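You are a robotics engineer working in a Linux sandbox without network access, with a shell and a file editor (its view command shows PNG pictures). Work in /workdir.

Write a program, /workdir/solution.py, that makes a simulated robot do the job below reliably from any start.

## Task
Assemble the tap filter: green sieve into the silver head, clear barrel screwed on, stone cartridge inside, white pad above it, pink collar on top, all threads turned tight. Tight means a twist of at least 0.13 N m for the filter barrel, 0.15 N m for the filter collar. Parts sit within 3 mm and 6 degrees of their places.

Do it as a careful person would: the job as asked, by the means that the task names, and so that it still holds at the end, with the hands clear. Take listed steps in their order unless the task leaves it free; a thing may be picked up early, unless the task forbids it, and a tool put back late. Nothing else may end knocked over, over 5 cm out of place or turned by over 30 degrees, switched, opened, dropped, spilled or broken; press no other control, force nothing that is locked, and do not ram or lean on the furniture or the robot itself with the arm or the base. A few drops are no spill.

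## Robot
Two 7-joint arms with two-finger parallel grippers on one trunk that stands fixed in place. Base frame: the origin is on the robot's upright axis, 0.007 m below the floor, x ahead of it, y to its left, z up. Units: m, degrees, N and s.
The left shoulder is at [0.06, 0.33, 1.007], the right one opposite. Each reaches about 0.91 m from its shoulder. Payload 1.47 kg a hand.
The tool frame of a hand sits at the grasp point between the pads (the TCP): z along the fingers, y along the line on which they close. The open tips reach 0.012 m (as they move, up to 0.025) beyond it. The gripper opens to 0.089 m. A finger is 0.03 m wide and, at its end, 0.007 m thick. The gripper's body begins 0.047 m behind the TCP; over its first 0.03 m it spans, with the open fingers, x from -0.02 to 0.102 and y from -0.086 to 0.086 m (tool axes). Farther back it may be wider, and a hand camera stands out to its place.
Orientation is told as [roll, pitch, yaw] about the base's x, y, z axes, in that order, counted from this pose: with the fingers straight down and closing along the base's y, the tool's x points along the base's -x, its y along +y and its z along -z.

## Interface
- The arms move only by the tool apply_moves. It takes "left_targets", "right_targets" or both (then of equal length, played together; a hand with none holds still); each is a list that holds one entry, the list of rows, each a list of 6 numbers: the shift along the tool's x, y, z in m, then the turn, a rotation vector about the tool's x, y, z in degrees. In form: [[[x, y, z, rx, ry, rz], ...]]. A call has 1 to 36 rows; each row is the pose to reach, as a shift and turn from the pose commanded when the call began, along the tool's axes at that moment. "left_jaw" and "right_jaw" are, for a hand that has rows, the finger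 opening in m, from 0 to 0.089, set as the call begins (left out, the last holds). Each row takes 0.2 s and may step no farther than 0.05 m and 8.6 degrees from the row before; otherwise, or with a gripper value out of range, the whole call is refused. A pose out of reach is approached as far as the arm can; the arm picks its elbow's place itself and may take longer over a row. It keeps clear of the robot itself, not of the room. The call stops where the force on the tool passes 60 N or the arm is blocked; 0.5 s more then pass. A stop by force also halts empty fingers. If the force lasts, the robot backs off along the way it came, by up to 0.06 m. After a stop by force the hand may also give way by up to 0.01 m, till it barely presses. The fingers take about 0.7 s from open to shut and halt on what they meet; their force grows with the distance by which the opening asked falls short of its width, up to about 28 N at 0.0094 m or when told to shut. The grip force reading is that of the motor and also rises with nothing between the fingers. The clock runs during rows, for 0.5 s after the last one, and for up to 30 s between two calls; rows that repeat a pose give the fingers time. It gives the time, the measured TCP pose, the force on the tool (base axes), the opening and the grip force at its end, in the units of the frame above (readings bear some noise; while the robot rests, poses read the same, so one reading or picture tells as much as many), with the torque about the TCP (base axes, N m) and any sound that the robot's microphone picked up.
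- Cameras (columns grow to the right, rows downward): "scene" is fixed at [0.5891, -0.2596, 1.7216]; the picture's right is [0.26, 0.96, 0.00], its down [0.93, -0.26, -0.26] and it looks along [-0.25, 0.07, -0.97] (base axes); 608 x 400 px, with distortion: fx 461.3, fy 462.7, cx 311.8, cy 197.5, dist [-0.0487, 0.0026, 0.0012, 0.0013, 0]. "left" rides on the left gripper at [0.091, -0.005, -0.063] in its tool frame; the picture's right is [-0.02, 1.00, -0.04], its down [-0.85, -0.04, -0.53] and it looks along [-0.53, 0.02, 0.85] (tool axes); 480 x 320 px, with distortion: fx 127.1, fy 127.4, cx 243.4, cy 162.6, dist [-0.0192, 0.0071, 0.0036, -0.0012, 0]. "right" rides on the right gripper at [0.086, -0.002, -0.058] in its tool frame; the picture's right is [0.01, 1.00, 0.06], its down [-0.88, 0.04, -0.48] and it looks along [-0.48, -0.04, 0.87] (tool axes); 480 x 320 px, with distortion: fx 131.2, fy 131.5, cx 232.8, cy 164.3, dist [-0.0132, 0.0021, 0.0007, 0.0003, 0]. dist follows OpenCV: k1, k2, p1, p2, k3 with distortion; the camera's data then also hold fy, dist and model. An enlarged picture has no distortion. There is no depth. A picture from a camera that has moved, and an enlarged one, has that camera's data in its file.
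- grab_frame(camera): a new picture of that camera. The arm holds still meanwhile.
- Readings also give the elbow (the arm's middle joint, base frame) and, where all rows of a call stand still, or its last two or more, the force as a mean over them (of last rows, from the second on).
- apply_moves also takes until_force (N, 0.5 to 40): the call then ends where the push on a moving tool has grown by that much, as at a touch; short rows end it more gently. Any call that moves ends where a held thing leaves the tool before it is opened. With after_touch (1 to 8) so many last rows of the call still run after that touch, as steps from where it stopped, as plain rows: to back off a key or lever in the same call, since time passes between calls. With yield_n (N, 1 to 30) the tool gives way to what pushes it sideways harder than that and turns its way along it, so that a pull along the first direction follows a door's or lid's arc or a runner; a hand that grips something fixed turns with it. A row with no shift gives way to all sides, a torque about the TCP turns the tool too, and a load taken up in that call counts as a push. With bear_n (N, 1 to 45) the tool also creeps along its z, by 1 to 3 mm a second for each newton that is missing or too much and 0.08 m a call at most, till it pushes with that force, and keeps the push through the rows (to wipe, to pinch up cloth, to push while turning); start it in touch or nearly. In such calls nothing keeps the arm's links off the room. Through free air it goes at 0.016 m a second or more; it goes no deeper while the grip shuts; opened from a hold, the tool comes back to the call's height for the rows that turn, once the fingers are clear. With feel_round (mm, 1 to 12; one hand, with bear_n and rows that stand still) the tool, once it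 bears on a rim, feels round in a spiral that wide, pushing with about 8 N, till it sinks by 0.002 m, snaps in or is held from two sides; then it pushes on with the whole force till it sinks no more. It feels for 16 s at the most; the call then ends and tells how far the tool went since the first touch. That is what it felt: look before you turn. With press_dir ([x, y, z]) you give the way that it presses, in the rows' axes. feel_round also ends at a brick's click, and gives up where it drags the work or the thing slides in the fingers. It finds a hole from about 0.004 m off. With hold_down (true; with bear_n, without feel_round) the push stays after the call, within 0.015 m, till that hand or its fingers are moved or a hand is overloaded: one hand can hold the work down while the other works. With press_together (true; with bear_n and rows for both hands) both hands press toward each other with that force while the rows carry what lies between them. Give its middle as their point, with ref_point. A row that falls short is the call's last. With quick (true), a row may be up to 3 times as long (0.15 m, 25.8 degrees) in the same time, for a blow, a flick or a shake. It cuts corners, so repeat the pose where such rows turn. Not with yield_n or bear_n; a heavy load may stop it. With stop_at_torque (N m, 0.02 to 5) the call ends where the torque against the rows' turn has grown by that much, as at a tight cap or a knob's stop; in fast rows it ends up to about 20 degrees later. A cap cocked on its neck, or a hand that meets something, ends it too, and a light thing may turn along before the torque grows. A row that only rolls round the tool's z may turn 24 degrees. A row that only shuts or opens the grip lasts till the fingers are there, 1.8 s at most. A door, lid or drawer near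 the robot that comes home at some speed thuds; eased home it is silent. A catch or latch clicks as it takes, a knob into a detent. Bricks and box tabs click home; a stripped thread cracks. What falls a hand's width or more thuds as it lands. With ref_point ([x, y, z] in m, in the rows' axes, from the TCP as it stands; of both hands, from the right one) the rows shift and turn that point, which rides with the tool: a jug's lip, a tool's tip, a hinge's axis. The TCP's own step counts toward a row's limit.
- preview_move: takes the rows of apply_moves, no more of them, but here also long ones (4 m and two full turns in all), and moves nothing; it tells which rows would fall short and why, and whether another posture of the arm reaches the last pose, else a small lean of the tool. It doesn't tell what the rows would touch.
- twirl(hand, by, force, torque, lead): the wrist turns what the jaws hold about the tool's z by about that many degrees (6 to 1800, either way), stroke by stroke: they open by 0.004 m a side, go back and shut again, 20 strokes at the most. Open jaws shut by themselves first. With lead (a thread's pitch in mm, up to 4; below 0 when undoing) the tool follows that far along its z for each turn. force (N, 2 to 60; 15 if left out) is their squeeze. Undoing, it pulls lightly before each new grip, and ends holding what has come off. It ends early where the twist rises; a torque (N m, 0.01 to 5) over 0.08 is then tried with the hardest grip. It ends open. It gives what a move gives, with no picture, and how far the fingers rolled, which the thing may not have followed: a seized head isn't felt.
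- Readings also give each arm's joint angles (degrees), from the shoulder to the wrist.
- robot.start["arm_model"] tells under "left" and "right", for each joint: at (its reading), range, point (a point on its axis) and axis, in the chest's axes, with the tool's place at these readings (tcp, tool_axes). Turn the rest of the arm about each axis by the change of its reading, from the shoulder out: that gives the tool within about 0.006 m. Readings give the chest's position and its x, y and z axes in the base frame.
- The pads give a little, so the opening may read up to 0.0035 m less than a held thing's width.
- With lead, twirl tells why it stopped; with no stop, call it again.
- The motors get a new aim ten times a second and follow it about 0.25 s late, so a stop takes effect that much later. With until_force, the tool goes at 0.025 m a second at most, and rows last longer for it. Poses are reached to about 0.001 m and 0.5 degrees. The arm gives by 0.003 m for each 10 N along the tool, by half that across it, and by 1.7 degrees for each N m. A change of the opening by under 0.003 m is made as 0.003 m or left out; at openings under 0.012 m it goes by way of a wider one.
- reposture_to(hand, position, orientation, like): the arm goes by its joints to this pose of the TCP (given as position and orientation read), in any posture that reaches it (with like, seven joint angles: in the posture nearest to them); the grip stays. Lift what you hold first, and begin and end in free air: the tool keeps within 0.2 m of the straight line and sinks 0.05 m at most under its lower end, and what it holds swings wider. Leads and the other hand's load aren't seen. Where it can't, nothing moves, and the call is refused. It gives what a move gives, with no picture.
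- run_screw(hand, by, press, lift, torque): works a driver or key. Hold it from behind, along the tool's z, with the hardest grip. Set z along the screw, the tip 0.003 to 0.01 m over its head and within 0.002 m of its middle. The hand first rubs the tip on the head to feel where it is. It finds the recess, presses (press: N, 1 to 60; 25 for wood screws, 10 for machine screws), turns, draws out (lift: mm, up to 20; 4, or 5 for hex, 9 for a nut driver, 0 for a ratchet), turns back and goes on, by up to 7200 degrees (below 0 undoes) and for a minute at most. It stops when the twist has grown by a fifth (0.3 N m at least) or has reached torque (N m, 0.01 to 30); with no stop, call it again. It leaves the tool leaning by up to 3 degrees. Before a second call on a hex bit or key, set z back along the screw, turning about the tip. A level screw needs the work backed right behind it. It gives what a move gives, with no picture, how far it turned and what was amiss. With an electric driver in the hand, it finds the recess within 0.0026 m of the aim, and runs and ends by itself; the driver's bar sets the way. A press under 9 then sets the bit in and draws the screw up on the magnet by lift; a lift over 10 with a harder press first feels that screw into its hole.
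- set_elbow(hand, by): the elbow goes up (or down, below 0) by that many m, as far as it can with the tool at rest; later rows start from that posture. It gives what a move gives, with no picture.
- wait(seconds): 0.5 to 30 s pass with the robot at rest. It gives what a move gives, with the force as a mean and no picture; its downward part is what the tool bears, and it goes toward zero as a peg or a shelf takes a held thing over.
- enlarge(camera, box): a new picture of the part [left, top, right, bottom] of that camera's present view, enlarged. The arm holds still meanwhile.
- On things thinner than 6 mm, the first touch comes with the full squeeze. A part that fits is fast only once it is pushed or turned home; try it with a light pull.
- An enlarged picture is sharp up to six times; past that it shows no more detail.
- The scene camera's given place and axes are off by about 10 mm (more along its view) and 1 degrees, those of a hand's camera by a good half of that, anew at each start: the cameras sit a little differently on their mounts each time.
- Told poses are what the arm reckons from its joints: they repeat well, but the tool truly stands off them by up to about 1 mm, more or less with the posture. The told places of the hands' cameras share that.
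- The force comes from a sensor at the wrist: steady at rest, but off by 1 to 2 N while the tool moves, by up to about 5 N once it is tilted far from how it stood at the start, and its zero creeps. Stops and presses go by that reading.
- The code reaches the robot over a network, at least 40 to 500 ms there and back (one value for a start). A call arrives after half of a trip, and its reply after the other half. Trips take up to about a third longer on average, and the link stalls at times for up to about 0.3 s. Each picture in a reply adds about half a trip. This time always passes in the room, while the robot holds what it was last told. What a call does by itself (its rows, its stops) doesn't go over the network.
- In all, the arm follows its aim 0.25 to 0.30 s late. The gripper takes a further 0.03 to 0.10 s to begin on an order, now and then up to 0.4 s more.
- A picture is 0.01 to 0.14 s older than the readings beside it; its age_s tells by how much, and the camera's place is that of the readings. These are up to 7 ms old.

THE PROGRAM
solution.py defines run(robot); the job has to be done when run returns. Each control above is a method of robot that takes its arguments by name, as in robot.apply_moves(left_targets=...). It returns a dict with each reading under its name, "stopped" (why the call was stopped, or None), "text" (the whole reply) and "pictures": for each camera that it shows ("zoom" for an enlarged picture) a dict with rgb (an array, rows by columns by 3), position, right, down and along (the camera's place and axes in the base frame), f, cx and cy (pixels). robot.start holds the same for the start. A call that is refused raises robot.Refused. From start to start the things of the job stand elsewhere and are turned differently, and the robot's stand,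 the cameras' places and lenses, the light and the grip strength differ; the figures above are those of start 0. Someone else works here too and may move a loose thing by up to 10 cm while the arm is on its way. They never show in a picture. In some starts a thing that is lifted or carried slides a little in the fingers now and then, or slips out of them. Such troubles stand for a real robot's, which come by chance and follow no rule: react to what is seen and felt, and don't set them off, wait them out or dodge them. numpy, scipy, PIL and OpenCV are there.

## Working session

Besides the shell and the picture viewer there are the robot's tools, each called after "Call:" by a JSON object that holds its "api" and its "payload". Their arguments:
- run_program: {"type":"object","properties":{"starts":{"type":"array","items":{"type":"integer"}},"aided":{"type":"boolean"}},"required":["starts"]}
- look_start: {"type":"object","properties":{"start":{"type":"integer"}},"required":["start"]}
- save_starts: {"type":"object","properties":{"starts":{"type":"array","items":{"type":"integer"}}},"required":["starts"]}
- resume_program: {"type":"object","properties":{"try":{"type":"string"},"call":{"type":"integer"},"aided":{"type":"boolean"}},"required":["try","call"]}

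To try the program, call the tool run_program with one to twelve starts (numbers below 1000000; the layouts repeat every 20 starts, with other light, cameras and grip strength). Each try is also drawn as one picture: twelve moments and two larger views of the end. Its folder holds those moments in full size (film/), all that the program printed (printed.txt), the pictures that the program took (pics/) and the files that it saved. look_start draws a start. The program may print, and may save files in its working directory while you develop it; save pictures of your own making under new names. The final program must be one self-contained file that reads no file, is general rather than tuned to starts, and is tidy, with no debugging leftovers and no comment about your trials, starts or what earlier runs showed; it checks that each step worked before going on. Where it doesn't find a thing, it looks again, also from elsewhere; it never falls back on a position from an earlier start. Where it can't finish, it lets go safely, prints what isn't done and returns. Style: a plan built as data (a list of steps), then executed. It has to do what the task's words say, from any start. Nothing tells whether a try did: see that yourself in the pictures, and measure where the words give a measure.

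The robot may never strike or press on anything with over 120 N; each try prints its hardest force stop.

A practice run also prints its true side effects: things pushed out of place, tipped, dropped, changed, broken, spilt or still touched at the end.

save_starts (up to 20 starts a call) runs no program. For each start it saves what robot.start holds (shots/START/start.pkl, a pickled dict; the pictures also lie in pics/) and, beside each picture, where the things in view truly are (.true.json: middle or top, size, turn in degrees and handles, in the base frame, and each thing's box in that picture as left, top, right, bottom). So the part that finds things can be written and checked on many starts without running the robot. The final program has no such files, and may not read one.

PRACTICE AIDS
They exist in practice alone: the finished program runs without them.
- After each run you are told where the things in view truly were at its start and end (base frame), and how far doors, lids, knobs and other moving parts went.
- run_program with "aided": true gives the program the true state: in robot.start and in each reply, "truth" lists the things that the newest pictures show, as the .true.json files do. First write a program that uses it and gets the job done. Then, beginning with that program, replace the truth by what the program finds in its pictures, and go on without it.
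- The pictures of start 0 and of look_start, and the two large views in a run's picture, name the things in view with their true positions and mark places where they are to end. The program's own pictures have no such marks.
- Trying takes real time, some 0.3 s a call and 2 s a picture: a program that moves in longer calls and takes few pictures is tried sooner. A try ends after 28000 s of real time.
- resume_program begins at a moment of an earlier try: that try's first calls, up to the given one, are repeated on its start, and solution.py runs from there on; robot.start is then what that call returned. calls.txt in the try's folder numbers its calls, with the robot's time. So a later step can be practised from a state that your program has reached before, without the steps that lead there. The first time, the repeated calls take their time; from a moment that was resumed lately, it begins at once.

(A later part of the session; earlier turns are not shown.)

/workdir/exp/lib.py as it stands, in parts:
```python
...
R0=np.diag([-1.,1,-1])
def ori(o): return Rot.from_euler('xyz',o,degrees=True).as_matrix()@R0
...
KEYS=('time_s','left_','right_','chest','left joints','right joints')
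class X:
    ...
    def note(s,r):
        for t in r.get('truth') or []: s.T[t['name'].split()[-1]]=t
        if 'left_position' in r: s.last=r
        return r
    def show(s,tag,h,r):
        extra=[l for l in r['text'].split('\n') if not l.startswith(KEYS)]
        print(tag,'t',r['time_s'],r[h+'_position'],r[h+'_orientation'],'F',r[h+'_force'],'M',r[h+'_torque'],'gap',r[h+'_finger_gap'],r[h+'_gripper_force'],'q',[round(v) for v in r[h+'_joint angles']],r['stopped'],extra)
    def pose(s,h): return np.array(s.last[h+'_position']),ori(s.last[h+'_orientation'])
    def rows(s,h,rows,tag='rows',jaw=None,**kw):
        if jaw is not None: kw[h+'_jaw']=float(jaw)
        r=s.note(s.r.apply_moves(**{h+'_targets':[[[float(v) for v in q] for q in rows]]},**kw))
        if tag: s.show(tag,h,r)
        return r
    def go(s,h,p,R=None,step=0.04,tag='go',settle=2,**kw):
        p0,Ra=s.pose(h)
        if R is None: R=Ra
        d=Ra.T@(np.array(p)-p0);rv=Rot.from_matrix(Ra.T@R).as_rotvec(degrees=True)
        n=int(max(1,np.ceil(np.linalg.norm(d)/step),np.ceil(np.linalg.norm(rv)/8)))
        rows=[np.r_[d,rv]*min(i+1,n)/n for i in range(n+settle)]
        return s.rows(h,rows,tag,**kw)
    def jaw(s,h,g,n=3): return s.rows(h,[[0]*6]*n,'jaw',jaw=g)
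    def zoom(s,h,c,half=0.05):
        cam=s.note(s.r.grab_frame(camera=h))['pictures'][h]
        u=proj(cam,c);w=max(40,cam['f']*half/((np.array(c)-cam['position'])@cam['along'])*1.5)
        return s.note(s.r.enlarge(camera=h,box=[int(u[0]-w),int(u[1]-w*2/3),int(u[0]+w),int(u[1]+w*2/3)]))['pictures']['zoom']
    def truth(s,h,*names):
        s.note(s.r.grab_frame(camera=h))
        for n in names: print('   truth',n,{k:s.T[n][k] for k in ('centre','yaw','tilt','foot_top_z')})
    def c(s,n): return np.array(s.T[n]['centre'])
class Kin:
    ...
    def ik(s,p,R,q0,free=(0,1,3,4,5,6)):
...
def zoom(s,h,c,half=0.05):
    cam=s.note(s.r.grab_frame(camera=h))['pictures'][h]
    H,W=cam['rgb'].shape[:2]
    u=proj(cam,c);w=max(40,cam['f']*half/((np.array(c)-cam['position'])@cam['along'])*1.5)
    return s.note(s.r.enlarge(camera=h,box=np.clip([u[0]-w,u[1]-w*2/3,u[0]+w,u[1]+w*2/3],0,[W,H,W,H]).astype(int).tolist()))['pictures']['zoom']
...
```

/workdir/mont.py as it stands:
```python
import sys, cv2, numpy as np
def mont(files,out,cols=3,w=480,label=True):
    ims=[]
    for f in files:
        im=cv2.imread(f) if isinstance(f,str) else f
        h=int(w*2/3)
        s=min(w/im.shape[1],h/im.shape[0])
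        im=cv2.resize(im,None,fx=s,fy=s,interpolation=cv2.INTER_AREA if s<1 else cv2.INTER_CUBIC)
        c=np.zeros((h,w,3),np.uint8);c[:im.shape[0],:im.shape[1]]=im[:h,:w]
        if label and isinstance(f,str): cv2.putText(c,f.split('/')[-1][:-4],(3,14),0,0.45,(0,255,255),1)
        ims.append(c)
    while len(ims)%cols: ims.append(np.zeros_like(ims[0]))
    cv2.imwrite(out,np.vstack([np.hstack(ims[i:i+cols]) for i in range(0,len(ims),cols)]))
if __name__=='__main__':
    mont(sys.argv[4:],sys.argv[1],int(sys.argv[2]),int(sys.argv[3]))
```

```bash
cd /workdir && cat >> exp/lib.py <<'EOF'
def rp(x,h,p,R,seed=None):
    k=Kin(x.model[h],np.array([0,0,1.007]))
    az=np.degrees(np.arctan2(p[1]-k.pt[0][1],p[0]-0.06))*k.ax[0][2]
    q,e=k.ik(np.array(p),R,seed or [az,0,0,110,0,70,0])
    r=x.note(x.r.reposture_to(hand=h,position=[float(v) for v in p],orientation=Rot.from_matrix(R@R0).as_euler('xyz',degrees=True).tolist(),like=q.tolist()))
    x.show('rep',h,r)
def show(s,tag,h,r):
    extra=[l for l in r['text'].split('\n') if not l.startswith(KEYS)]
    open('log.txt','a').write(' '.join(map(str,(tag,h[0],r['time_s'],r[h+'_position'],r[h+'_orientation'],'F',r[h+'_force'],'M',r[h+'_torque'],'gap',r[h+'_finger_gap'],r[h+'_gripper_force'],'q',[round(v) for v in r[h+'_joint angles']],r['stopped'] or '',extra or '')))+'\n')
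def truth(s,h,*names):
    s.note(s.r.grab_frame(camera=h))
    for n in names: open('log.txt','a').write('   truth %s %s\n'%(n,[s.T[n][k] for k in ('centre','yaw','tilt','foot_top_z')]))
X.show=show;X.truth=truth
EOF
cat > exp/e6.py <<'EOF'
def run(robot):
    x=X(robot);x.model=robot.start['arm_model'];h='right'
    z0=x.T['head']['foot_top_z'][0]
    x.go('left',[0.38,0.25,1.08])
    x.go('right',[0.34,-0.26,1.09])
    rp(x,'left',[0.40,0.30,1.05],ori([0,0,-90]))
    rp(x,'right',[0.36,-0.2,1.08],ori([0,0,180]))
    def pick(n,dz,yaw=180,jaw=0):
        c=x.c(n);R=ori([0,0,yaw])
        x.go(h,[c[0],c[1],z0+0.14],R,jaw=0.07)
        x.go(h,[c[0],c[1],z0+dz+0.04],R)
        x.truth(h,n);c=x.c(n)
        x.go(h,[c[0],c[1],z0+dz+0.04],R)
        x.go(h,[c[0],c[1],z0+dz],R);x.go(h,[c[0],c[1],z0+dz],R)
        x.jaw(h,jaw)
        x.go(h,[c[0],c[1],z0+0.13],R,step=0.02)
        x.truth(h,n,'head')
        return x.c(n)-x.pose(h)[0]
    def over(off,dz,R):
        c=x.c('head')-off
        x.go(h,[c[0],c[1],z0+0.13],R,step=0.02)
        x.go(h,[c[0],c[1],z0+dz],R,step=0.02);x.go(h,[c[0],c[1],z0+dz],R)
        return c
    R=ori([0,0,180])
    off=pick('sieve',0.036);c=over(off,0.066,R)
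    x.go(h,[c[0],c[1],z0+0.045],R,step=0.001,until_force=3)
    x.go(h,x.pose(h)[0]+[0,0,0.0015],R);x.jaw(h,0.045);x.go(h,[c[0],c[1],z0+0.14],R);x.truth(h,'sieve','head')
    off=pick('barrel',0.05);c=over(off,0.08,R)
    x.go(h,[c[0],c[1],z0+0.06],R,step=0.001,until_force=3)
    x.rows(h,[[0,0,0,0,0,10*k] for k in range(1,13)],'turn',bear_n=8,stop_at_torque=0.05);x.truth(h,'barrel','head')
    for i in range(3):
        x.go(h,x.pose(h)[0]);x.jaw(h,0.056)
        x.rows(h,[[0,0,0,0,0,-20*k] for k in range(1,15)],'back')
        x.jaw(h,0)
        r=x.rows(h,[[0,0,0,0,0,10*k] for k in range(1,29)],'turn',bear_n=8,stop_at_torque=0.05)
        x.truth(h,'head','barrel')
EOF
cat exp/lib.py exp/e6.py > solution.py
```

```text
(no output)
```

Call:
{"api": "run_program", "payload": {"starts": [10], "aided": true}}

```text
start 10: the program ran to its end; ended at 116 s after 54 calls; force stops 0; side effects: tf barrel is still touched; picture: runs/011_start10/film.png
truly, at the start (base frame, m): filter head middle [0.503, -0.077, 0.768], turned 68.0 degrees; filter sieve middle [0.475, -0.338, 0.766], turned -8.0 degrees; stone cartridge middle [0.472, -0.216, 0.772], turned -42.0 degrees; filter pad middle [0.335, -0.409, 0.761], turned 69.0 degrees; filter barrel middle [0.427, -0.037, 0.782], turned -16.0 degrees; filter collar middle [0.543, -0.258, 0.768], turned -50.0 degrees; measuring jug middle [0.662, -0.283, 0.828], turned -145.0 degrees; kitchen scale tare button middle [0.594, 0.066, 0.775], slid to -0.0 (shut 0.0, open 0.002); dial middle [0.704, -0.122, 0.803], turned to 0.0 degrees (shut 0.0, open 355.0); kitchen timer middle [0.704, -0.122, 0.773], turned -122.0 degrees; kitchen scale middle [0.66, 0.144, 0.765], turned -73.0 degrees;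 rice cooker heat dial middle [0.764, -0.392, 0.807], turned to 210.0 degrees (shut 210.0, open 0.0)
truly, at the end (base frame, m): filter head middle [0.507, -0.074, 0.768], turned 38.0 degrees; filter sieve middle [0.507, -0.074, 0.769], turned -41.0 degrees; stone cartridge middle [0.472, -0.216, 0.772], turned -42.0 degrees; filter pad middle [0.335, -0.409, 0.761], turned 69.0 degrees; filter barrel middle [0.507, -0.074, 0.799], turned 102.0 degrees; filter collar middle [0.543, -0.258, 0.768], turned -50.0 degrees; kitchen scale tare button middle [0.594, 0.066, 0.775], slid to -0.0 (shut 0.0, open 0.002); dial middle [0.704, -0.122, 0.803], turned to 0.0 degrees (shut 0.0, open 355.0); kitchen timer middle [0.704, -0.122, 0.773], turned -122.0 degrees; measuring jug middle [0.662, -0.283, 0.828], turned -145.0 degrees; kitchen scale middle [0.66, 0.144, 0.765], turned -73.0 degrees; top drawer middle [0.529, 0.148, 0.625], slid to 0.0 (shut 0.0, open 0.38); middle drawer middle [0.496, 0.15, 0.478], slid to 0.0329 (shut 0.0, open 0.38); rice cooker heat dial middle [0.764, -0.392, 0.807], turned to 210.0 degrees (shut 210.0, open 0.0)
truly, parts that move: kitchen scale tare button slides from 0 (shut) to 2 (open) mm: -0 at the start, -0 to -0 on the way, -0 at the end; dial turns from 0 (shut) to 355 (open) degrees: 0 at the start, 0 to 0 on the way, 0 at the end; rice cooker heat dial turns from 210 (shut) to 0 (open) degrees: 210 at the start, 210 to 210 on the way, 210 at the end; food cupboard door turns from 0 (shut) to 88 (open) degrees: 0 at the start, 0 to 0 on the way, 0 at the end; top drawer slides from 0 (shut) to 380 (open) mm: 0 at the start, 0 to 0 on the way, 0 at the end; middle drawer slides from 0 (shut) to 380 (open) mm: 32.9 at the start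, 32.9 to 32.9 on the way, 32.9 at the end
```

```bash
cd /workdir && tail -26 runs/011_start10/log.txt | cut -c1-220; tail -3 runs/011_start10/calls.txt | cut -c1-200
```

```text
go r 60.5 [0.5042, -0.0766, 0.8357] [0.2, 0.0, -179.8] F [0.0, -0.5, -0.1] M [0.08, 0.0, 0.0] gap 0.0456 27.7 q [31, 18, -1, 117, 0, 45, 29]  
go r 63.5 [0.5044, -0.0767, 0.8287] [0.1, 0.0, 179.7] F [-0.2, -0.6, 0.4] M [0.13, -0.07, -0.01] gap 0.0456 27.9 q [31, 18, -1, 118, 0, 44, 30] stopped in row 12 (right hand): the force on the tool changed by as much as 
turn r 67.1 [0.5057, -0.0753, 0.8277] [-0.2, -0.1, 59.8] F [-0.2, 0.4, 7.7] M [-0.01, 0.06, 0.01] gap 0.0456 28.1 q [48, 20, -19, 117, 9, 44, 144]  
   truth barrel [[0.506, -0.075, 0.803], -137.0, 0, [0.777, 0.829]]
   truth head [[0.506, -0.075, 0.768], 65.0, 0, [0.756, 0.78]]
go r 68.7 [0.5057, -0.0753, 0.8277] [-0.2, -0.1, 59.8] F [-0.1, 0.7, 7.3] M [-0.03, 0.05, 0.01] gap 0.0456 28.3 q [48, 20, -19, 117, 9, 44, 144]  
jaw r 70.6 [0.5056, -0.0755, 0.8278] [-0.2, -0.1, 59.7] F [0.4, -0.1, 0.0] M [0.02, 0.06, 0.0] gap 0.0558 0.0 q [48, 20, -19, 117, 9, 44, 144]  
back r 74.2 [0.5031, -0.0772, 0.823] [-0.1, 0.0, -20.0] F [-0.8, -0.4, -0.6] M [0.04, -0.09, 0.0] gap 0.0558 0.1 q [5, 21, 26, 118, -13, 44, -121]  
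jaw r 75.7 [0.5034, -0.0766, 0.8227] [0.0, 0.0, -20.1] F [0.0, -0.1, -0.1] M [0.05, -0.03, 0.0] gap 0.0449 27.4 q [5, 21, 26, 118, -13, 44, -121]  
turn r 83.2 [0.5057, -0.0755, 0.8211] [-0.1, -0.2, 60.0] F [-0.3, 0.2, 7.5] M [-0.16, 0.17, 0.02] gap 0.0449 27.1 q [46, 20, -17, 118, 8, 43, 144]  
   truth head [[0.506, -0.074, 0.768], 55.0, 0, [0.756, 0.78]]
   truth barrel [[0.506, -0.074, 0.802], -58.0, 0, [0.776, 0.828]]
go r 84.8 [0.5058, -0.0754, 0.8211] [-0.1, -0.2, 59.8] F [-0.4, 0.1, 7.6] M [-0.1, 0.1, 0.0] gap 0.0449 27.9 q [46, 20, -17, 118, 8, 43, 144]  
jaw r 86.8 [0.5057, -0.0755, 0.8211] [-0.1, -0.1, 59.8] F [-0.1, 0.1, -0.2] M [-0.01, -0.02, 0.0] gap 0.0558 0.1 q [46, 20, -17, 118, 8, 43, 144]  
back r 90.5 [0.5034, -0.0761, 0.8162] [-0.2, -0.1, -20.0] F [-0.5, 0.1, 0.2] M [-0.02, -0.07, 0.01] gap 0.0558 0.0 q [3, 22, 29, 118, -16, 44, -119]  
jaw r 92.0 [0.5037, -0.0764, 0.8162] [-0.2, 0.0, -20.2] F [-0.4, 0.2, -0.2] M [-0.04, -0.07, 0.01] gap 0.0452 27.3 q [3, 22, 29, 118, -16, 44, -119]  
turn r 98.7 [0.506, -0.0752, 0.8147] [-0.2, -0.3, 60.0] F [-0.8, 0.4, 8.2] M [0.0, 0.0, 0.01] gap 0.0452 27.8 q [45, 21, -16, 118, 8, 42, 144]  
   truth head [[0.507, -0.074, 0.768], 47.0, 0, [0.756, 0.78]]
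   truth barrel [[0.507, -0.073, 0.8], 23.0, 0, [0.774, 0.826]]
go r 100.3 [0.506, -0.0752, 0.8147] [-0.2, -0.3, 60.0] F [-0.6, 0.6, 8.5] M [0.0, 0.01, 0.0] gap 0.0452 27.9 q [45, 21, -16, 118, 8, 42, 144]  
jaw r 102.3 [0.5057, -0.0754, 0.8147] [-0.2, -0.3, 60.0] F [-0.3, 0.4, -0.5] M [-0.07, -0.06, 0.0] gap 0.0566 0.1 q [45, 21, -16, 118, 8, 42, 144]  
back r 105.8 [0.5032, -0.0763, 0.809] [-0.1, -0.1, -19.9] F [-0.1, 0.5, -0.2] M [-0.07, -0.02, 0.0] gap 0.0566 0.0 q [1, 24, 31, 118, -18, 43, -118]  
jaw r 107.3 [0.5034, -0.0767, 0.8092] [-0.1, -0.1, -20.0] F [-0.1, 0.3, -0.4] M [-0.05, -0.03, -0.01] gap 0.0456 28.2 q [1, 24, 30, 118, -18, 43, -118]  
turn r 115.7 [0.5056, -0.0757, 0.8077] [-0.2, -0.2, 59.8] F [-0.2, 0.4, 7.1] M [0.02, 0.12, 0.01] gap 0.0456 27.6 q [45, 22, -16, 118, 9, 41, 144]  
   truth head [[0.507, -0.074, 0.768], 38.0, 0, [0.756, 0.78]]
   truth barrel [[0.507, -0.074, 0.799], 102.0, 0, [0.773, 0.825]]
52 107.3 s apply_moves
53 115.7 s apply_moves
54 115.9 s grab_frame
```

```bash
cd /workdir && cat > exp/e7.py <<'EOF'
def side(a,e):
    a,e=np.radians([a,e])
    z=np.array([np.cos(e)*np.cos(a),np.cos(e)*np.sin(a),-np.sin(e)]);xx=np.array([-np.sin(e)*np.cos(a),-np.sin(e)*np.sin(a),-np.cos(e)])
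    return np.c_[xx,np.cross(z,xx),z]
def run(robot):
    x=X(robot);x.model=robot.start['arm_model'];h='right'
    z0=0.756
    x.go(h,x.pose(h)[0]);x.jaw(h,0.056)
    x.rows(h,[[0,0,-0.003*k,0,0,-20*k] for k in range(1,3)],'back')
    x.truth(h,'head');c=x.c('head');R=ori([0,0,100])
    x.go(h,[c[0],c[1],z0+0.072],R);x.go(h,[c[0],c[1],z0+0.072],R);x.jaw(h,0)
    x.go(h,[c[0],c[1],z0+0.172],R,step=0.02);x.truth(h,'head','barrel')
    c=x.c('head');zb=x.T['head']['foot_top_z'][0]
    S=side(-80,30)
    tip=np.array([c[0],c[1],zb+0.009])+0.011*np.array([np.cos(np.radians(-80)),np.sin(np.radians(-80)),0])
    p=tip-S@[-0.015,0,0.023]
    k=Kin(x.model['left'],np.array([0,0,1.007]))
    print(p,k.ik(p,S,x.last['left_joint angles'],free=range(7)))
    x.go('left',p-0.1*S[:,2],S,jaw=0.075)
    x.note(robot.grab_frame(camera='left'))
    x.go('left',p-0.04*S[:,2],S,step=0.02);x.zoom('left',c)
    x.go('left',p,S,step=0.01);x.go('left',p,S,step=0.01);x.zoom('left',c);x.zoom('right',c)
    x.jaw('left',0);x.show('r',h,x.last);x.zoom('left',c);x.zoom('right',c);x.zoom('scene',c,0.15)
    x.truth(h,'head','barrel')
    r=x.rows(h,[[0,0,0,0,0,1.0*k] for k in range(1,37)],'turn',stop_at_torque=0.1);x.show('l','left',r)
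    x.truth(h,'head','barrel')
EOF
cat exp/lib.py exp/e7.py > solution.py
```

```text
(no output)
```

Call:
{"api": "resume_program", "payload": {"try": "011_start10", "call": 54, "aided": true}}

```text
start 10: the program crashed; ended at 120 s after 3 calls; force stops 0; side effects: the hand isn't clear of tf barrel; picture: runs/012_start10/film.png
truly, at the start (base frame, m): filter head middle [0.503, -0.077, 0.768], turned 68.0 degrees; filter sieve middle [0.475, -0.338, 0.766], turned -8.0 degrees; stone cartridge middle [0.472, -0.216, 0.772], turned -42.0 degrees; filter pad middle [0.335, -0.409, 0.761], turned 69.0 degrees; filter barrel middle [0.427, -0.037, 0.782], turned -16.0 degrees; filter collar middle [0.543, -0.258, 0.768], turned -50.0 degrees; measuring jug middle [0.662, -0.283, 0.828], turned -145.0 degrees; kitchen scale tare button middle [0.594, 0.066, 0.775], slid to -0.0 (shut 0.0, open 0.002); dial middle [0.704, -0.122, 0.803], turned to 0.0 degrees (shut 0.0, open 355.0); kitchen timer middle [0.704, -0.122, 0.773], turned -122.0 degrees; kitchen scale middle [0.66, 0.144, 0.765], turned -73.0 degrees; rice cooker heat dial middle [0.764, -0.392, 0.807], turned to 210.0 degrees (shut 210.0, open 0.0)
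truly, at the end (base frame, m): filter head middle [0.506, -0.074, 0.768], turned 38.0 degrees; filter sieve middle [0.507, -0.074, 0.769], turned -41.0 degrees; stone cartridge middle [0.472, -0.216, 0.772], turned -42.0 degrees; filter pad middle [0.335, -0.409, 0.761], turned 69.0 degrees; filter barrel middle [0.506, -0.074, 0.799], turned 102.0 degrees; filter collar middle [0.543, -0.258, 0.768], turned -50.0 degrees; kitchen scale tare button middle [0.594, 0.066, 0.775], slid to -0.0 (shut 0.0, open 0.002); dial middle [0.704, -0.122, 0.803], turned to 0.0 degrees (shut 0.0, open 355.0); kitchen timer middle [0.704, -0.122, 0.773], turned -122.0 degrees; measuring jug middle [0.662, -0.283, 0.828], turned -145.0 degrees; kitchen scale middle [0.66, 0.144, 0.765], turned -73.0 degrees; top drawer middle [0.529, 0.148, 0.625], slid to 0.0 (shut 0.0, open 0.38); middle drawer middle [0.496, 0.15, 0.478], slid to 0.0329 (shut 0.0, open 0.38); rice cooker heat dial middle [0.764, -0.392, 0.807], turned to 210.0 degrees (shut 210.0, open 0.0)
truly, parts that move: kitchen scale tare button slides from 0 (shut) to 2 (open) mm: -0 at the start, -0 to -0 on the way, -0 at the end; dial turns from 0 (shut) to 355 (open) degrees: 0 at the start, 0 to 0 on the way, 0 at the end; rice cooker heat dial turns from 210 (shut) to 0 (open) degrees: 210 at the start, 210 to 210 on the way, 210 at the end; food cupboard door turns from 0 (shut) to 88 (open) degrees: 0 at the start, 0 to 0 on the way, 0 at the end; top drawer slides from 0 (shut) to 380 (open) mm: 0 at the start, 0 to 0 on the way, 0 at the end; middle drawer slides from 0 (shut) to 380 (open) mm: 32.9 at the start, 32.9 to 32.9 on the way, 32.9 at the end
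Traceback (most recent call last):
  File "solution.py", line 99, in run
    x.rows(h,[[0,0,-0.003*k,0,0,-20*k] for k in range(1,3)],'back')
    ~~~~~~^^^^^^^^^^^^^^^^^^^^^^^^^^^^^^^^^^^^^^^^^^^^^^^^^^^^^^^^^
  File "solution.py", line 24, in rows
    r=s.note(s.r.apply_moves(**{h+'_targets':[[[float(v) for v in q] for q in rows]]},**kw))
             ~~~~~~~~~~~~~~~^^^^^^^^^^^^^^^^^^^^^^^^^^^^^^^^^^^^^^^^^^^^^^^^^^^^^^^^^^^^^^^
Refused: row 1 steps farther than a row can; nothing moved
```

```bash
cd /workdir && sed -i 's/\[0,0,-0.003\*k,0,0,-20\*k\]/[0,0,-0.003*k,0,0,-8*k]/' exp/e7.py && cat exp/lib.py exp/e7.py > solution.py
```

```text
(no output)
```

Call:
{"api": "resume_program", "payload": {"try": "011_start10", "call": 54, "aided": true}}

```text
start 10: the program ran to its end; ended at 144 s after 30 calls; force stops 0; side effects: tf head is still touched; tf barrel is still touched; picture: runs/013_start10/film.png
truly, at the start (base frame, m): filter head middle [0.503, -0.077, 0.768], turned 68.0 degrees; filter sieve middle [0.475, -0.338, 0.766], turned -8.0 degrees; stone cartridge middle [0.472, -0.216, 0.772], turned -42.0 degrees; filter pad middle [0.335, -0.409, 0.761], turned 69.0 degrees; filter barrel middle [0.427, -0.037, 0.782], turned -16.0 degrees; filter collar middle [0.543, -0.258, 0.768], turned -50.0 degrees; measuring jug middle [0.662, -0.283, 0.828], turned -145.0 degrees; kitchen scale tare button middle [0.594, 0.066, 0.775], slid to -0.0 (shut 0.0, open 0.002); dial middle [0.704, -0.122, 0.803], turned to 0.0 degrees (shut 0.0, open 355.0); kitchen timer middle [0.704, -0.122, 0.773], turned -122.0 degrees; kitchen scale middle [0.66, 0.144, 0.765], turned -73.0 degrees; rice cooker heat dial middle [0.764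, -0.392, 0.807], turned to 210.0 degrees (shut 210.0, open 0.0)
truly, at the end (base frame, m): filter head middle [0.506, -0.074, 0.867], turned 39.0 degrees; filter sieve middle [0.507, -0.073, 0.868], turned -40.0 degrees; stone cartridge middle [0.472, -0.216, 0.772], turned -42.0 degrees; filter pad middle [0.335, -0.409, 0.761], turned 69.0 degrees; filter barrel middle [0.506, -0.073, 0.898], turned 96.0 degrees; filter collar middle [0.543, -0.258, 0.768], turned -50.0 degrees; kitchen scale tare button middle [0.594, 0.066, 0.775], slid to -0.0 (shut 0.0, open 0.002); dial middle [0.704, -0.122, 0.803], turned to 0.0 degrees (shut 0.0, open 355.0); kitchen timer middle [0.704, -0.122, 0.773], turned -122.0 degrees; kitchen scale middle [0.66, 0.144, 0.765], turned -73.0 degrees; measuring jug middle [0.662, -0.283, 0.828], turned -145.0 degrees; rice cooker heat dial middle [0.764, -0.392, 0.807], turned to 210.0 degrees (shut 210.0, open 0.0)
truly, parts that move: kitchen scale tare button slides from 0 (shut) to 2 (open) mm: -0 at the start, -0 to -0 on the way, -0 at the end; dial turns from 0 (shut) to 355 (open) degrees: 0 at the start, 0 to 0 on the way, 0 at the end; rice cooker heat dial turns from 210 (shut) to 0 (open) degrees: 210 at the start, 210 to 210 on the way, 210 at the end; top drawer slides from 0 (shut) to 380 (open) mm: 0 at the start, 0 to 0 on the way, 0 at the end; middle drawer slides from 0 (shut) to 380 (open) mm: 32.9 at the start, 32.9 to 32.9 on the way, 32.9 at the end
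[ 0.5031 -0.0578  0.8625] (array([ 25.3808,  20.7241,   5.7833, 122.5682, 102.3608,  40.733 ,  41.7941]), np.float64(1.8450321955530879e-07))
```

```bash
cd /workdir && d=$(ls -d runs/* | tail -1); cut -c1-330 $d/log.txt; python3 mont.py tmp/a.png 3 600 $d/pics/*zoom.png; tail -1 $d/calls.txt
```

```text
go r 117.3 [0.5056, -0.0757, 0.8074] [-0.1, -0.2, 59.8] F [-0.6, 0.2, 6.8] M [0.05, 0.03, 0.01] gap 0.0456 28.0 q [45, 22, -16, 118, 9, 41, 144]  
jaw r 119.2 [0.5054, -0.0759, 0.8074] [-0.1, -0.2, 59.8] F [0.0, 0.3, -0.3] M [-0.04, 0.0, 0.0] gap 0.0558 0.1 q [45, 22, -16, 118, 9, 41, 144]  
back r 120.4 [0.5035, -0.0773, 0.808] [-0.1, -0.2, 76.1] F [-0.4, 0.1, -0.1] M [-0.01, -0.06, 0.01] gap 0.0558 0.1 q [43, 21, -14, 119, 7, 41, 128]  
   truth head [[0.506, -0.074, 0.768], 38.0, 0, [0.756, 0.78]]
go r 122.4 [0.5064, -0.0731, 0.8283] [0.2, 0.2, 99.6] F [-0.6, 0.2, -0.3] M [-0.04, -0.09, 0.0] gap 0.0558 0.0 q [40, 19, -10, 116, 5, 45, 107]  
go r 123.7 [0.5061, -0.0743, 0.8284] [-0.1, -0.2, 100.1] F [-0.5, 0.0, -0.2] M [-0.01, -0.07, 0.0] gap 0.0558 0.0 q [39, 19, -10, 117, 5, 44, 106]  
jaw r 125.5 [0.5061, -0.0743, 0.8284] [0.0, -0.2, 100.1] F [-0.6, 0.0, -0.1] M [0.0, -0.08, 0.0] gap 0.0445 27.9 q [39, 19, -10, 117, 5, 44, 106]  
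go r 127.6 [0.5064, -0.0742, 0.9275] [0.0, 0.1, 100.1] F [-0.1, 0.2, -1.3] M [-0.03, -0.02, 0.0] gap 0.0445 28.2 q [40, 11, -10, 111, 2, 59, 108]  
   truth head [[0.506, -0.074, 0.867], 38.0, 0, [0.855, 0.879]]
   truth barrel [[0.506, -0.074, 0.898], 102.0, 0, [0.872, 0.924]]
go l 130.6 [0.488, 0.0274, 0.9124] [0.2, -60.0, -80.0] F [-0.4, 0.1, 0.2] M [0.03, -0.03, 0.05] gap 0.0749 0.1 q [22, 6, -1, 134, 92, 48, 48]  
go l 132.6 [0.4961, -0.0235, 0.8823] [0.2, -60.0, -80.4] F [-0.4, -0.1, 0.2] M [0.05, -0.03, 0.04] gap 0.0749 0.2 q [25, 15, 2, 128, 98, 44, 44]  
go l 135.3 [0.5032, -0.0585, 0.8624] [0.2, -60.0, -80.4] F [-0.3, -0.1, 0.2] M [0.06, -0.02, 0.04] gap 0.0749 0.0 q [27, 21, 4, 122, 102, 41, 42]  
go l 136.6 [0.5034, -0.0574, 0.8626] [-0.6, -59.7, -79.2] F [-0.2, 0.1, 0.3] M [0.05, -0.01, 0.02] gap 0.0749 0.0 q [27, 21, 4, 122, 102, 41, 43]  
jaw l 139.4 [0.503, -0.0579, 0.8625] [-0.7, -59.8, -79.1] F [-1.3, 0.0, 0.3] M [0.0, -0.02, 0.04] gap 0.0456 28.2 q [27, 21, 4, 123, 102, 41, 43]  
r r 139.4 [0.5065, -0.0742, 0.9273] [-0.1, 0.1, 100.0] F [0.5, 0.2, -1.1] M [-0.01, -0.14, -0.01] gap 0.0445 27.7 q [40, 11, -10, 111, 2, 59, 108]  
   truth head [[0.506, -0.074, 0.867], 39.0, 0, [0.854, 0.879]]
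   truth barrel [[0.506, -0.074, 0.898], 102.0, 0, [0.872, 0.924]]
turn r 143.4 [0.5067, -0.0742, 0.9272] [0.1, -0.1, 94.7] F [0.2, -0.1, -0.8] M [-0.09, -0.12, -0.04] gap 0.0445 27.7 q [40, 11, -11, 110, 2, 59, 113] stopped in row 7 (right hand): the torque grew by the amount asked; the commanded pose is now the measured one ['stopped in row 7 (right hand): the torque grew by the amount asked;
l l 143.4 [0.503, -0.0577, 0.8625] [-1.1, -59.7, -78.8] F [-0.7, 0.2, 0.4] M [0.09, 0.06, 0.07] gap 0.0456 28.2 q [27, 21, 4, 123, 102, 41, 43] stopped in row 7 (right hand): the torque grew by the amount asked; the commanded pose is now the measured one ['stopped in row 7 (right hand): the torque grew by the amount asked; the c
   truth head [[0.506, -0.074, 0.867], 39.0, 0, [0.854, 0.879]]
   truth barrel [[0.506, -0.073, 0.898], 96.0, 0, [0.872, 0.924]]
84 143.6 s grab_frame
```

View /workdir/tmp/a.png

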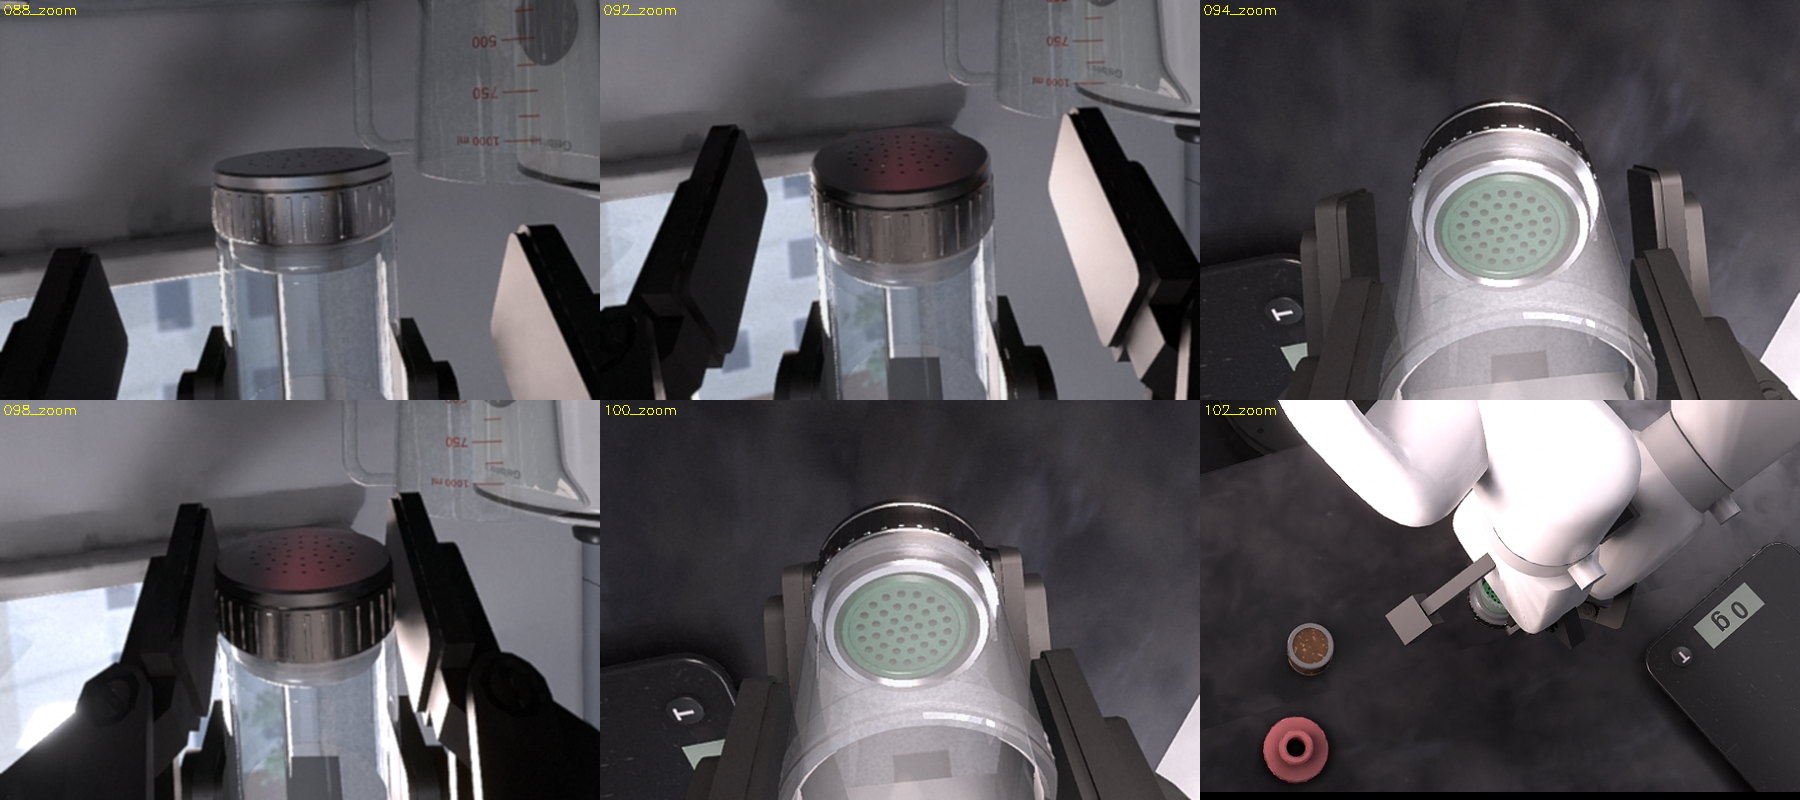

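```bash
cd /workdir && cat > exp/e8.py <<'EOF'
def run(robot):
    x=X(robot);x.model=robot.start['arm_model'];h='right'
    for i in range(24):
        r=x.rows(h,[[0,0,0,0,0,1.0*min(k,3)] for k in range(1,6)],None)
        x.note(robot.grab_frame(camera=h))
        print(r['right_orientation'][2],r['right_torque'][2],r['left_torque'][2],r['left_orientation'],x.T['head']['yaw'],x.T['barrel']['yaw'],r['right_finger_gap'],r['left_finger_gap'],[l for l in r['text'].split('\n') if not l.startswith(KEYS)])
        if r['right_torque'][2]<-0.27: break
    print(r['text'])
EOF
cat exp/lib.py exp/e8.py > solution.py
```

```text
(no output)
```

Call:
{"api": "resume_program", "payload": {"try": "013_start10", "call": 84, "aided": true}}

```text
start 10: the program ran to its end; ended at 192 s after 48 calls; force stops 0; side effects: tf head is still touched; tf barrel is still touched; picture: runs/014_start10/film.png
truly, at the start (base frame, m): filter head middle [0.503, -0.077, 0.768], turned 68.0 degrees; filter sieve middle [0.475, -0.338, 0.766], turned -8.0 degrees; stone cartridge middle [0.472, -0.216, 0.772], turned -42.0 degrees; filter pad middle [0.335, -0.409, 0.761], turned 69.0 degrees; filter barrel middle [0.427, -0.037, 0.782], turned -16.0 degrees; filter collar middle [0.543, -0.258, 0.768], turned -50.0 degrees; measuring jug middle [0.662, -0.283, 0.828], turned -145.0 degrees; kitchen scale tare button middle [0.594, 0.066, 0.775], slid to -0.0 (shut 0.0, open 0.002); dial middle [0.704, -0.122, 0.803], turned to 0.0 degrees (shut 0.0, open 355.0); kitchen timer middle [0.704, -0.122, 0.773], turned -122.0 degrees; kitchen scale middle [0.66, 0.144, 0.765], turned -73.0 degrees; rice cooker heat dial middle [0.764, -0.392, 0.807], turned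 to 210.0 degrees (shut 210.0, open 0.0)
truly, at the end (base frame, m): filter head middle [0.506, -0.074, 0.867], turned 39.0 degrees; filter sieve middle [0.507, -0.074, 0.869], turned -40.0 degrees; stone cartridge middle [0.472, -0.216, 0.772], turned -42.0 degrees; filter pad middle [0.335, -0.409, 0.761], turned 69.0 degrees; filter barrel middle [0.506, -0.074, 0.898], turned 24.0 degrees; filter collar middle [0.543, -0.258, 0.768], turned -50.0 degrees; kitchen scale tare button middle [0.594, 0.066, 0.775], slid to -0.0 (shut 0.0, open 0.002); dial middle [0.704, -0.122, 0.803], turned to 0.0 degrees (shut 0.0, open 355.0); kitchen timer middle [0.704, -0.122, 0.773], turned -122.0 degrees; kitchen scale middle [0.66, 0.144, 0.765], turned -73.0 degrees; measuring jug middle [0.662, -0.283, 0.828], turned -145.0 degrees; top drawer middle [0.529, 0.148, 0.625], slid to 0.0 (shut 0.0, open 0.38); rice cooker heat dial middle [0.764, -0.392, 0.807], turned to 210.0 degrees (shut 210.0, open 0.0); middle drawer middle [0.496, 0.15, 0.478], slid to 0.0329 (shut 0.0, open 0.38)
truly, parts that move: kitchen scale tare button slides from 0 (shut) to 2 (open) mm: -0 at the start, -0 to -0 on the way, -0 at the end; dial turns from 0 (shut) to 355 (open) degrees: 0 at the start, 0 to 0 on the way, 0 at the end; rice cooker heat dial turns from 210 (shut) to 0 (open) degrees: 210 at the start, 210 to 210 on the way, 210 at the end; top drawer slides from 0 (shut) to 380 (open) mm: 0 at the start, 0 to 0 on the way, 0 at the end; middle drawer slides from 0 (shut) to 380 (open) mm: 32.9 at the start, 32.9 to 32.9 on the way, 32.9 at the end
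91.7 0.02 0.01 [-1.0, -59.7, -79.0] 39.0 93.0 0.0445 0.0456 []
88.6 0.01 0.03 [-0.9, -59.7, -79.1] 39.0 90.0 0.0445 0.0452 []
85.8 0.0 0.05 [-0.9, -59.7, -79.1] 39.0 88.0 0.0445 0.0452 []
82.8 0.0 0.03 [-0.9, -59.7, -79.1] 39.0 85.0 0.0445 0.0452 []
79.7 0.02 0.01 [-0.9, -59.7, -79.1] 39.0 81.0 0.0445 0.0452 []
76.7 0.08 -0.04 [-0.9, -59.8, -79.2] 38.0 78.0 0.0445 0.0452 []
73.8 0.08 -0.05 [-0.9, -59.8, -79.3] 38.0 76.0 0.0445 0.0452 []
70.8 0.02 0.0 [-0.9, -59.8, -79.2] 39.0 73.0 0.0445 0.0452 []
67.5 0.01 0.01 [-0.9, -59.7, -79.1] 39.0 69.0 0.0445 0.0452 []
64.9 0.05 0.0 [-0.9, -59.7, -79.2] 39.0 67.0 0.0445 0.0452 []
61.5 0.03 0.02 [-1.0, -59.7, -79.0] 39.0 63.0 0.0445 0.0452 []
58.8 0.02 0.07 [-0.9, -59.7, -79.1] 39.0 61.0 0.0445 0.0452 []
55.9 0.01 0.03 [-0.9, -59.7, -79.1] 39.0 58.0 0.0445 0.0452 []
52.7 0.01 0.04 [-0.9, -59.7, -79.1] 39.0 54.0 0.0445 0.0452 []
49.5 0.04 0.02 [-0.9, -59.7, -79.2] 39.0 51.0 0.0445 0.0452 []
46.6 0.1 -0.04 [-0.9, -59.8, -79.3] 38.0 48.0 0.0445 0.0452 []
43.7 0.06 -0.01 [-0.8, -59.9, -79.3] 39.0 45.0 0.0445 0.0452 []
40.6 0.02 0.04 [-1.2, -59.9, -78.9] 39.0 42.0 0.0445 0.0452 []
37.8 0.0 0.08 [-1.0, -59.8, -79.0] 39.0 40.0 0.0445 0.0452 []
34.8 0.07 0.02 [-1.0, -59.8, -79.2] 39.0 36.0 0.0445 0.0452 []
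31.6 0.14 -0.04 [-1.0, -59.7, -79.3] 38.0 33.0 0.0445 0.0452 []
28.4 0.02 0.06 [-1.1, -59.7, -79.0] 39.0 30.0 0.0445 0.0452 []
25.4 0.01 0.07 [-1.0, -59.7, -79.1] 39.0 27.0 0.0445 0.0452 []
22.7 0.01 0.07 [-0.9, -59.8, -79.1] 39.0 24.0 0.0445 0.0452 []
time_s: 191.6
left_position: [0.503, -0.0578, 0.863]
left_orientation: [-0.9, -59.8, -79.1]
left_force: [-0.7, -0.2, 1.8]
left_mean force: [-0.64, -0.39, 1.69]
left_torque: [0.04, -0.03, 0.07]
left_finger_gap: 0.0452
left_gripper_force: 28.0
left_joint angles: [27.2, 20.6, 3.8, 122.5, 102.0, 41.2, 43.0]
left_elbow: [0.194, 0.2571, 1.2631]
right_position: [0.5062, -0.0738, 0.9275]
right_orientation: [-0.1, -0.1, 22.7]
right_force: [-0.2, 0.2, -2.1]
right_mean force: [-0.37, 0.15, -1.96]
right_torque: [0.01, -0.07, 0.01]
right_finger_gap: 0.0445
right_gripper_force: 28.0
right_joint angles: [80.5, 17.6, -55.4, 110.2, 16.4, 60.6, 175.4]
right_elbow: [0.122, -0.2221, 1.2772]
right joints allow a turn about the tool's z of: [20.0, -360.0]
chest position: [-0.0001, 0.0001, 1.0072]
chest axes: [[1.0, 0.0, 0.0], [0.0, 1.0, 0.0], [0.0, 0.0, 1.0]]
```

```bash
cd /workdir && cat > exp/e8.py <<'EOF'
def run(robot):
    x=X(robot);x.model=robot.start['arm_model'];h='right'
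    x.jaw('left',0.06)
    x.go('left',x.pose('left')[0]-[0,0,0.005])
    x.rows(h,[[0,0,0,0,0,-10*k] for k in range(1,7)])
    x.jaw('left',0)
    for i in range(60):
        r=x.rows(h,[[0,0,0,0,0,1.0*min(k,3)] for k in range(1,6)],None)
        x.note(robot.grab_frame(camera=h))
        print(r['right_orientation'][2],r['right_torque'][2],r['left_torque'][2],x.T['head']['yaw'],x.T['barrel']['yaw'],[l for l in r['text'].split('\n') if not l.startswith(KEYS)] or '')
        if r['right_torque'][2]>0.6: break
EOF
cat exp/lib.py exp/e8.py > solution.py
```

```text
(no output)
```

Call:
{"api": "resume_program", "payload": {"try": "013_start10", "call": 84, "aided": true}}

```text
start 10: the program ran to its end; ended at 269 s after 124 calls; force stops 0; side effects: tf head is still touched; tf barrel is still touched; picture: runs/015_start10/film.png
truly, at the start (base frame, m): filter head middle [0.503, -0.077, 0.768], turned 68.0 degrees; filter sieve middle [0.475, -0.338, 0.766], turned -8.0 degrees; stone cartridge middle [0.472, -0.216, 0.772], turned -42.0 degrees; filter pad middle [0.335, -0.409, 0.761], turned 69.0 degrees; filter barrel middle [0.427, -0.037, 0.782], turned -16.0 degrees; filter collar middle [0.543, -0.258, 0.768], turned -50.0 degrees; measuring jug middle [0.662, -0.283, 0.828], turned -145.0 degrees; kitchen scale tare button middle [0.594, 0.066, 0.775], slid to -0.0 (shut 0.0, open 0.002); dial middle [0.704, -0.122, 0.803], turned to 0.0 degrees (shut 0.0, open 355.0); kitchen timer middle [0.704, -0.122, 0.773], turned -122.0 degrees; kitchen scale middle [0.66, 0.144, 0.765], turned -73.0 degrees; rice cooker heat dial middle [0.764, -0.392, 0.807], turned to 210.0 degrees (shut 210.0, open 0.0)
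truly, at the end (base frame, m): filter head middle [0.505, -0.075, 0.866], turned 98.0 degrees; filter sieve middle [0.505, -0.074, 0.868], turned 20.0 degrees; stone cartridge middle [0.472, -0.216, 0.772], turned -42.0 degrees; filter pad middle [0.335, -0.409, 0.761], turned 69.0 degrees; filter barrel middle [0.505, -0.075, 0.896], turned -11.0 degrees; filter collar middle [0.543, -0.258, 0.768], turned -50.0 degrees; kitchen scale tare button middle [0.594, 0.066, 0.775], slid to -0.0 (shut 0.0, open 0.002); dial middle [0.704, -0.122, 0.803], turned to 0.0 degrees (shut 0.0, open 355.0); kitchen timer middle [0.704, -0.122, 0.773], turned -122.0 degrees; kitchen scale middle [0.66, 0.144, 0.765], turned -73.0 degrees; measuring jug middle [0.662, -0.283, 0.828], turned -145.0 degrees; rice cooker heat dial middle [0.764, -0.392, 0.807], turned to 210.0 degrees (shut 210.0, open 0.0)
truly, parts that move: kitchen scale tare button slides from 0 (shut) to 2 (open) mm: -0 at the start, -0 to -0 on the way, -0 at the end; dial turns from 0 (shut) to 355 (open) degrees: 0 at the start, 0 to 0 on the way, 0 at the end; rice cooker heat dial turns from 210 (shut) to 0 (open) degrees: 210 at the start, 210 to 210 on the way, 210 at the end
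151.8 0.01 0.07 99.0 154.0 
148.8 0.0 0.06 99.0 151.0 
145.4 0.0 0.05 99.0 147.0 
142.7 0.01 0.05 99.0 144.0 
139.8 0.01 0.05 99.0 142.0 
136.8 0.0 0.05 99.0 139.0 
133.7 0.01 0.06 99.0 135.0 
130.5 0.01 0.05 99.0 132.0 
127.5 0.0 0.06 99.0 129.0 
124.8 0.01 0.04 99.0 127.0 
121.6 0.01 0.04 99.0 123.0 
118.6 0.01 0.06 99.0 120.0 
115.7 0.02 0.06 99.0 117.0 
112.8 0.0 0.05 99.0 114.0 
109.6 0.01 0.06 99.0 111.0 
106.9 0.01 0.06 99.0 109.0 
103.9 0.0 0.08 99.0 106.0 
100.5 0.01 0.06 99.0 102.0 
97.8 0.02 0.07 99.0 99.0 
94.7 0.01 0.05 99.0 96.0 
91.6 0.0 0.1 99.0 93.0 
88.8 0.01 0.08 99.0 90.0 
85.7 0.0 0.08 99.0 87.0 
82.7 0.02 0.08 99.0 84.0 
79.9 0.0 0.09 99.0 82.0 
76.9 0.01 0.07 99.0 79.0 
73.5 0.01 0.07 99.0 75.0 
70.5 0.01 0.07 99.0 72.0 
67.8 0.0 0.07 99.0 69.0 
64.4 0.01 0.04 99.0 66.0 
61.6 0.0 0.05 99.0 63.0 
58.8 0.01 0.06 99.0 60.0 
56.0 0.01 0.08 99.0 58.0 
52.8 0.0 0.08 99.0 54.0 
49.9 0.01 0.04 99.0 51.0 
46.4 0.02 0.06 99.0 48.0 
43.6 0.01 0.07 99.0 45.0 
40.5 0.0 0.07 99.0 42.0 
37.6 0.01 0.05 99.0 39.0 
34.9 0.0 0.1 99.0 36.0 
31.9 0.02 0.09 99.0 33.0 
28.8 0.0 0.07 99.0 30.0 
25.8 0.0 0.09 99.0 27.0 
22.7 0.0 0.08 99.0 24.0 
19.6 0.0 0.09 99.0 21.0 
17.0 0.01 0.08 99.0 19.0 
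13.9 0.0 0.11 99.0 15.0 
10.5 0.02 0.06 99.0 12.0 
7.8 0.03 0.06 99.0 9.0 
4.5 0.03 0.07 98.0 6.0 
1.7 0.05 0.05 98.0 3.0 
-1.1 0.05 0.08 98.0 0.0 
-4.3 0.07 0.04 98.0 -3.0 
-7.2 0.08 0.07 98.0 -6.0 
-10.4 0.09 0.01 98.0 -9.0 
-12.1 0.02 0.03 98.0 -11.0 
-12.1 0.0 0.04 98.0 -11.0 
-12.1 -0.01 0.01 98.0 -11.0 ['right hand out of reach, approached as far as the arm can: row 3 (row 3: joint 7 at its end (1 is at the shoulder); short by 0.0 m and 3.0 degrees)']
-12.1 -0.01 0.01 98.0 -11.0 ['right hand out of reach, approached as far as the arm can: row 3 (row 3: joint 7 at its end (1 is at the shoulder); short by 0.0 m and 3.0 degrees)']
-12.1 -0.02 0.02 98.0 -11.0 ['right hand out of reach, approached as far as the arm can: row 3 (row 3: joint 7 at its end (1 is at the shoulder); short by 0.0 m and 3.0 degrees)']
```

```bash
cd /workdir && cat > exp/e8.py <<'EOF'
def run(robot):
    x=X(robot);x.model=robot.start['arm_model'];h='right'
    x.jaw('left',0.06)
    x.go('left',x.pose('left')[0]-[0,0,0.005])
    x.rows(h,[[0,0,0,0,0,-10*k] for k in range(1,9)])
    x.jaw('left',0)
    x.rows(h,[[0,0,0,0,0,10*k] for k in range(1,14)])
    x.jaw('left',0.06)
    x.rows(h,[[0,0,0,0,0,-10*k] for k in range(1,16)])
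    x.jaw('left',0)
    for i in range(30):
        r=x.rows(h,[[0,0,0,0,0,2.0*min(k,3)] for k in range(1,5)],None)
        print(r['right_orientation'][2],r['right_torque'][2],r['left_torque'][2],[l for l in r['text'].split('\n') if not l.startswith(KEYS)] or '')
        if r['right_torque'][2]>0.8: break
    x.truth(h,'head','barrel')
EOF
cat exp/lib.py exp/e8.py > solution.py
```

```text
(no output)
```

Call:
{"api": "resume_program", "payload": {"try": "013_start10", "call": 84, "aided": true}}

```text
start 10: the program ran to its end; ended at 186 s after 25 calls; force stops 0; side effects: tf head is still touched; tf barrel is still touched; picture: runs/016_start10/film.png
truly, at the start (base frame, m): filter head middle [0.503, -0.077, 0.768], turned 68.0 degrees; filter sieve middle [0.475, -0.338, 0.766], turned -8.0 degrees; stone cartridge middle [0.472, -0.216, 0.772], turned -42.0 degrees; filter pad middle [0.335, -0.409, 0.761], turned 69.0 degrees; filter barrel middle [0.427, -0.037, 0.782], turned -16.0 degrees; filter collar middle [0.543, -0.258, 0.768], turned -50.0 degrees; measuring jug middle [0.662, -0.283, 0.828], turned -145.0 degrees; kitchen scale tare button middle [0.594, 0.066, 0.775], slid to -0.0 (shut 0.0, open 0.002); dial middle [0.704, -0.122, 0.803], turned to 0.0 degrees (shut 0.0, open 355.0); kitchen timer middle [0.704, -0.122, 0.773], turned -122.0 degrees; kitchen scale middle [0.66, 0.144, 0.765], turned -73.0 degrees; rice cooker heat dial middle [0.764, -0.392, 0.807], turned to 210.0 degrees (shut 210.0, open 0.0)
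truly, at the end (base frame, m): filter head middle [0.505, -0.073, 0.867], turned -145.0 degrees; filter sieve middle [0.504, -0.073, 0.869], turned 137.0 degrees; stone cartridge middle [0.472, -0.216, 0.772], turned -42.0 degrees; filter pad middle [0.335, -0.409, 0.761], turned 69.0 degrees; filter barrel middle [0.505, -0.073, 0.897], turned 101.0 degrees; filter collar middle [0.543, -0.258, 0.768], turned -50.0 degrees; kitchen scale tare button middle [0.594, 0.066, 0.775], slid to -0.0 (shut 0.0, open 0.002); dial middle [0.704, -0.122, 0.803], turned to 0.0 degrees (shut 0.0, open 355.0); kitchen timer middle [0.704, -0.122, 0.773], turned -122.0 degrees; kitchen scale middle [0.66, 0.144, 0.765], turned -73.0 degrees; measuring jug middle [0.662, -0.283, 0.828], turned -145.0 degrees; rice cooker heat dial middle [0.764, -0.392, 0.807], turned to 210.0 degrees (shut 210.0, open 0.0)
truly, parts that move: kitchen scale tare button slides from 0 (shut) to 2 (open) mm: -0 at the start, -0 to -0 on the way, -0 at the end; dial turns from 0 (shut) to 355 (open) degrees: 0 at the start, 0 to 0 on the way, 0 at the end; rice cooker heat dial turns from 210 (shut) to 0 (open) degrees: 210 at the start, 210 to 210 on the way, 210 at the end
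-171.1 0.0 0.07 
-177.4 0.0 0.05 
176.7 0.03 0.05 
170.6 0.05 0.04 
164.6 0.05 0.02 
158.7 0.07 0.02 
152.8 0.08 -0.02 
147.5 0.75 -0.64 
141.4 0.64 -0.58 
134.9 0.42 -0.35 
128.9 0.78 -0.71 
123.1 0.79 -0.69 
116.9 0.66 -0.6 
110.6 0.48 -0.42 
104.9 0.65 -0.53 
99.1 0.82 -0.72
```

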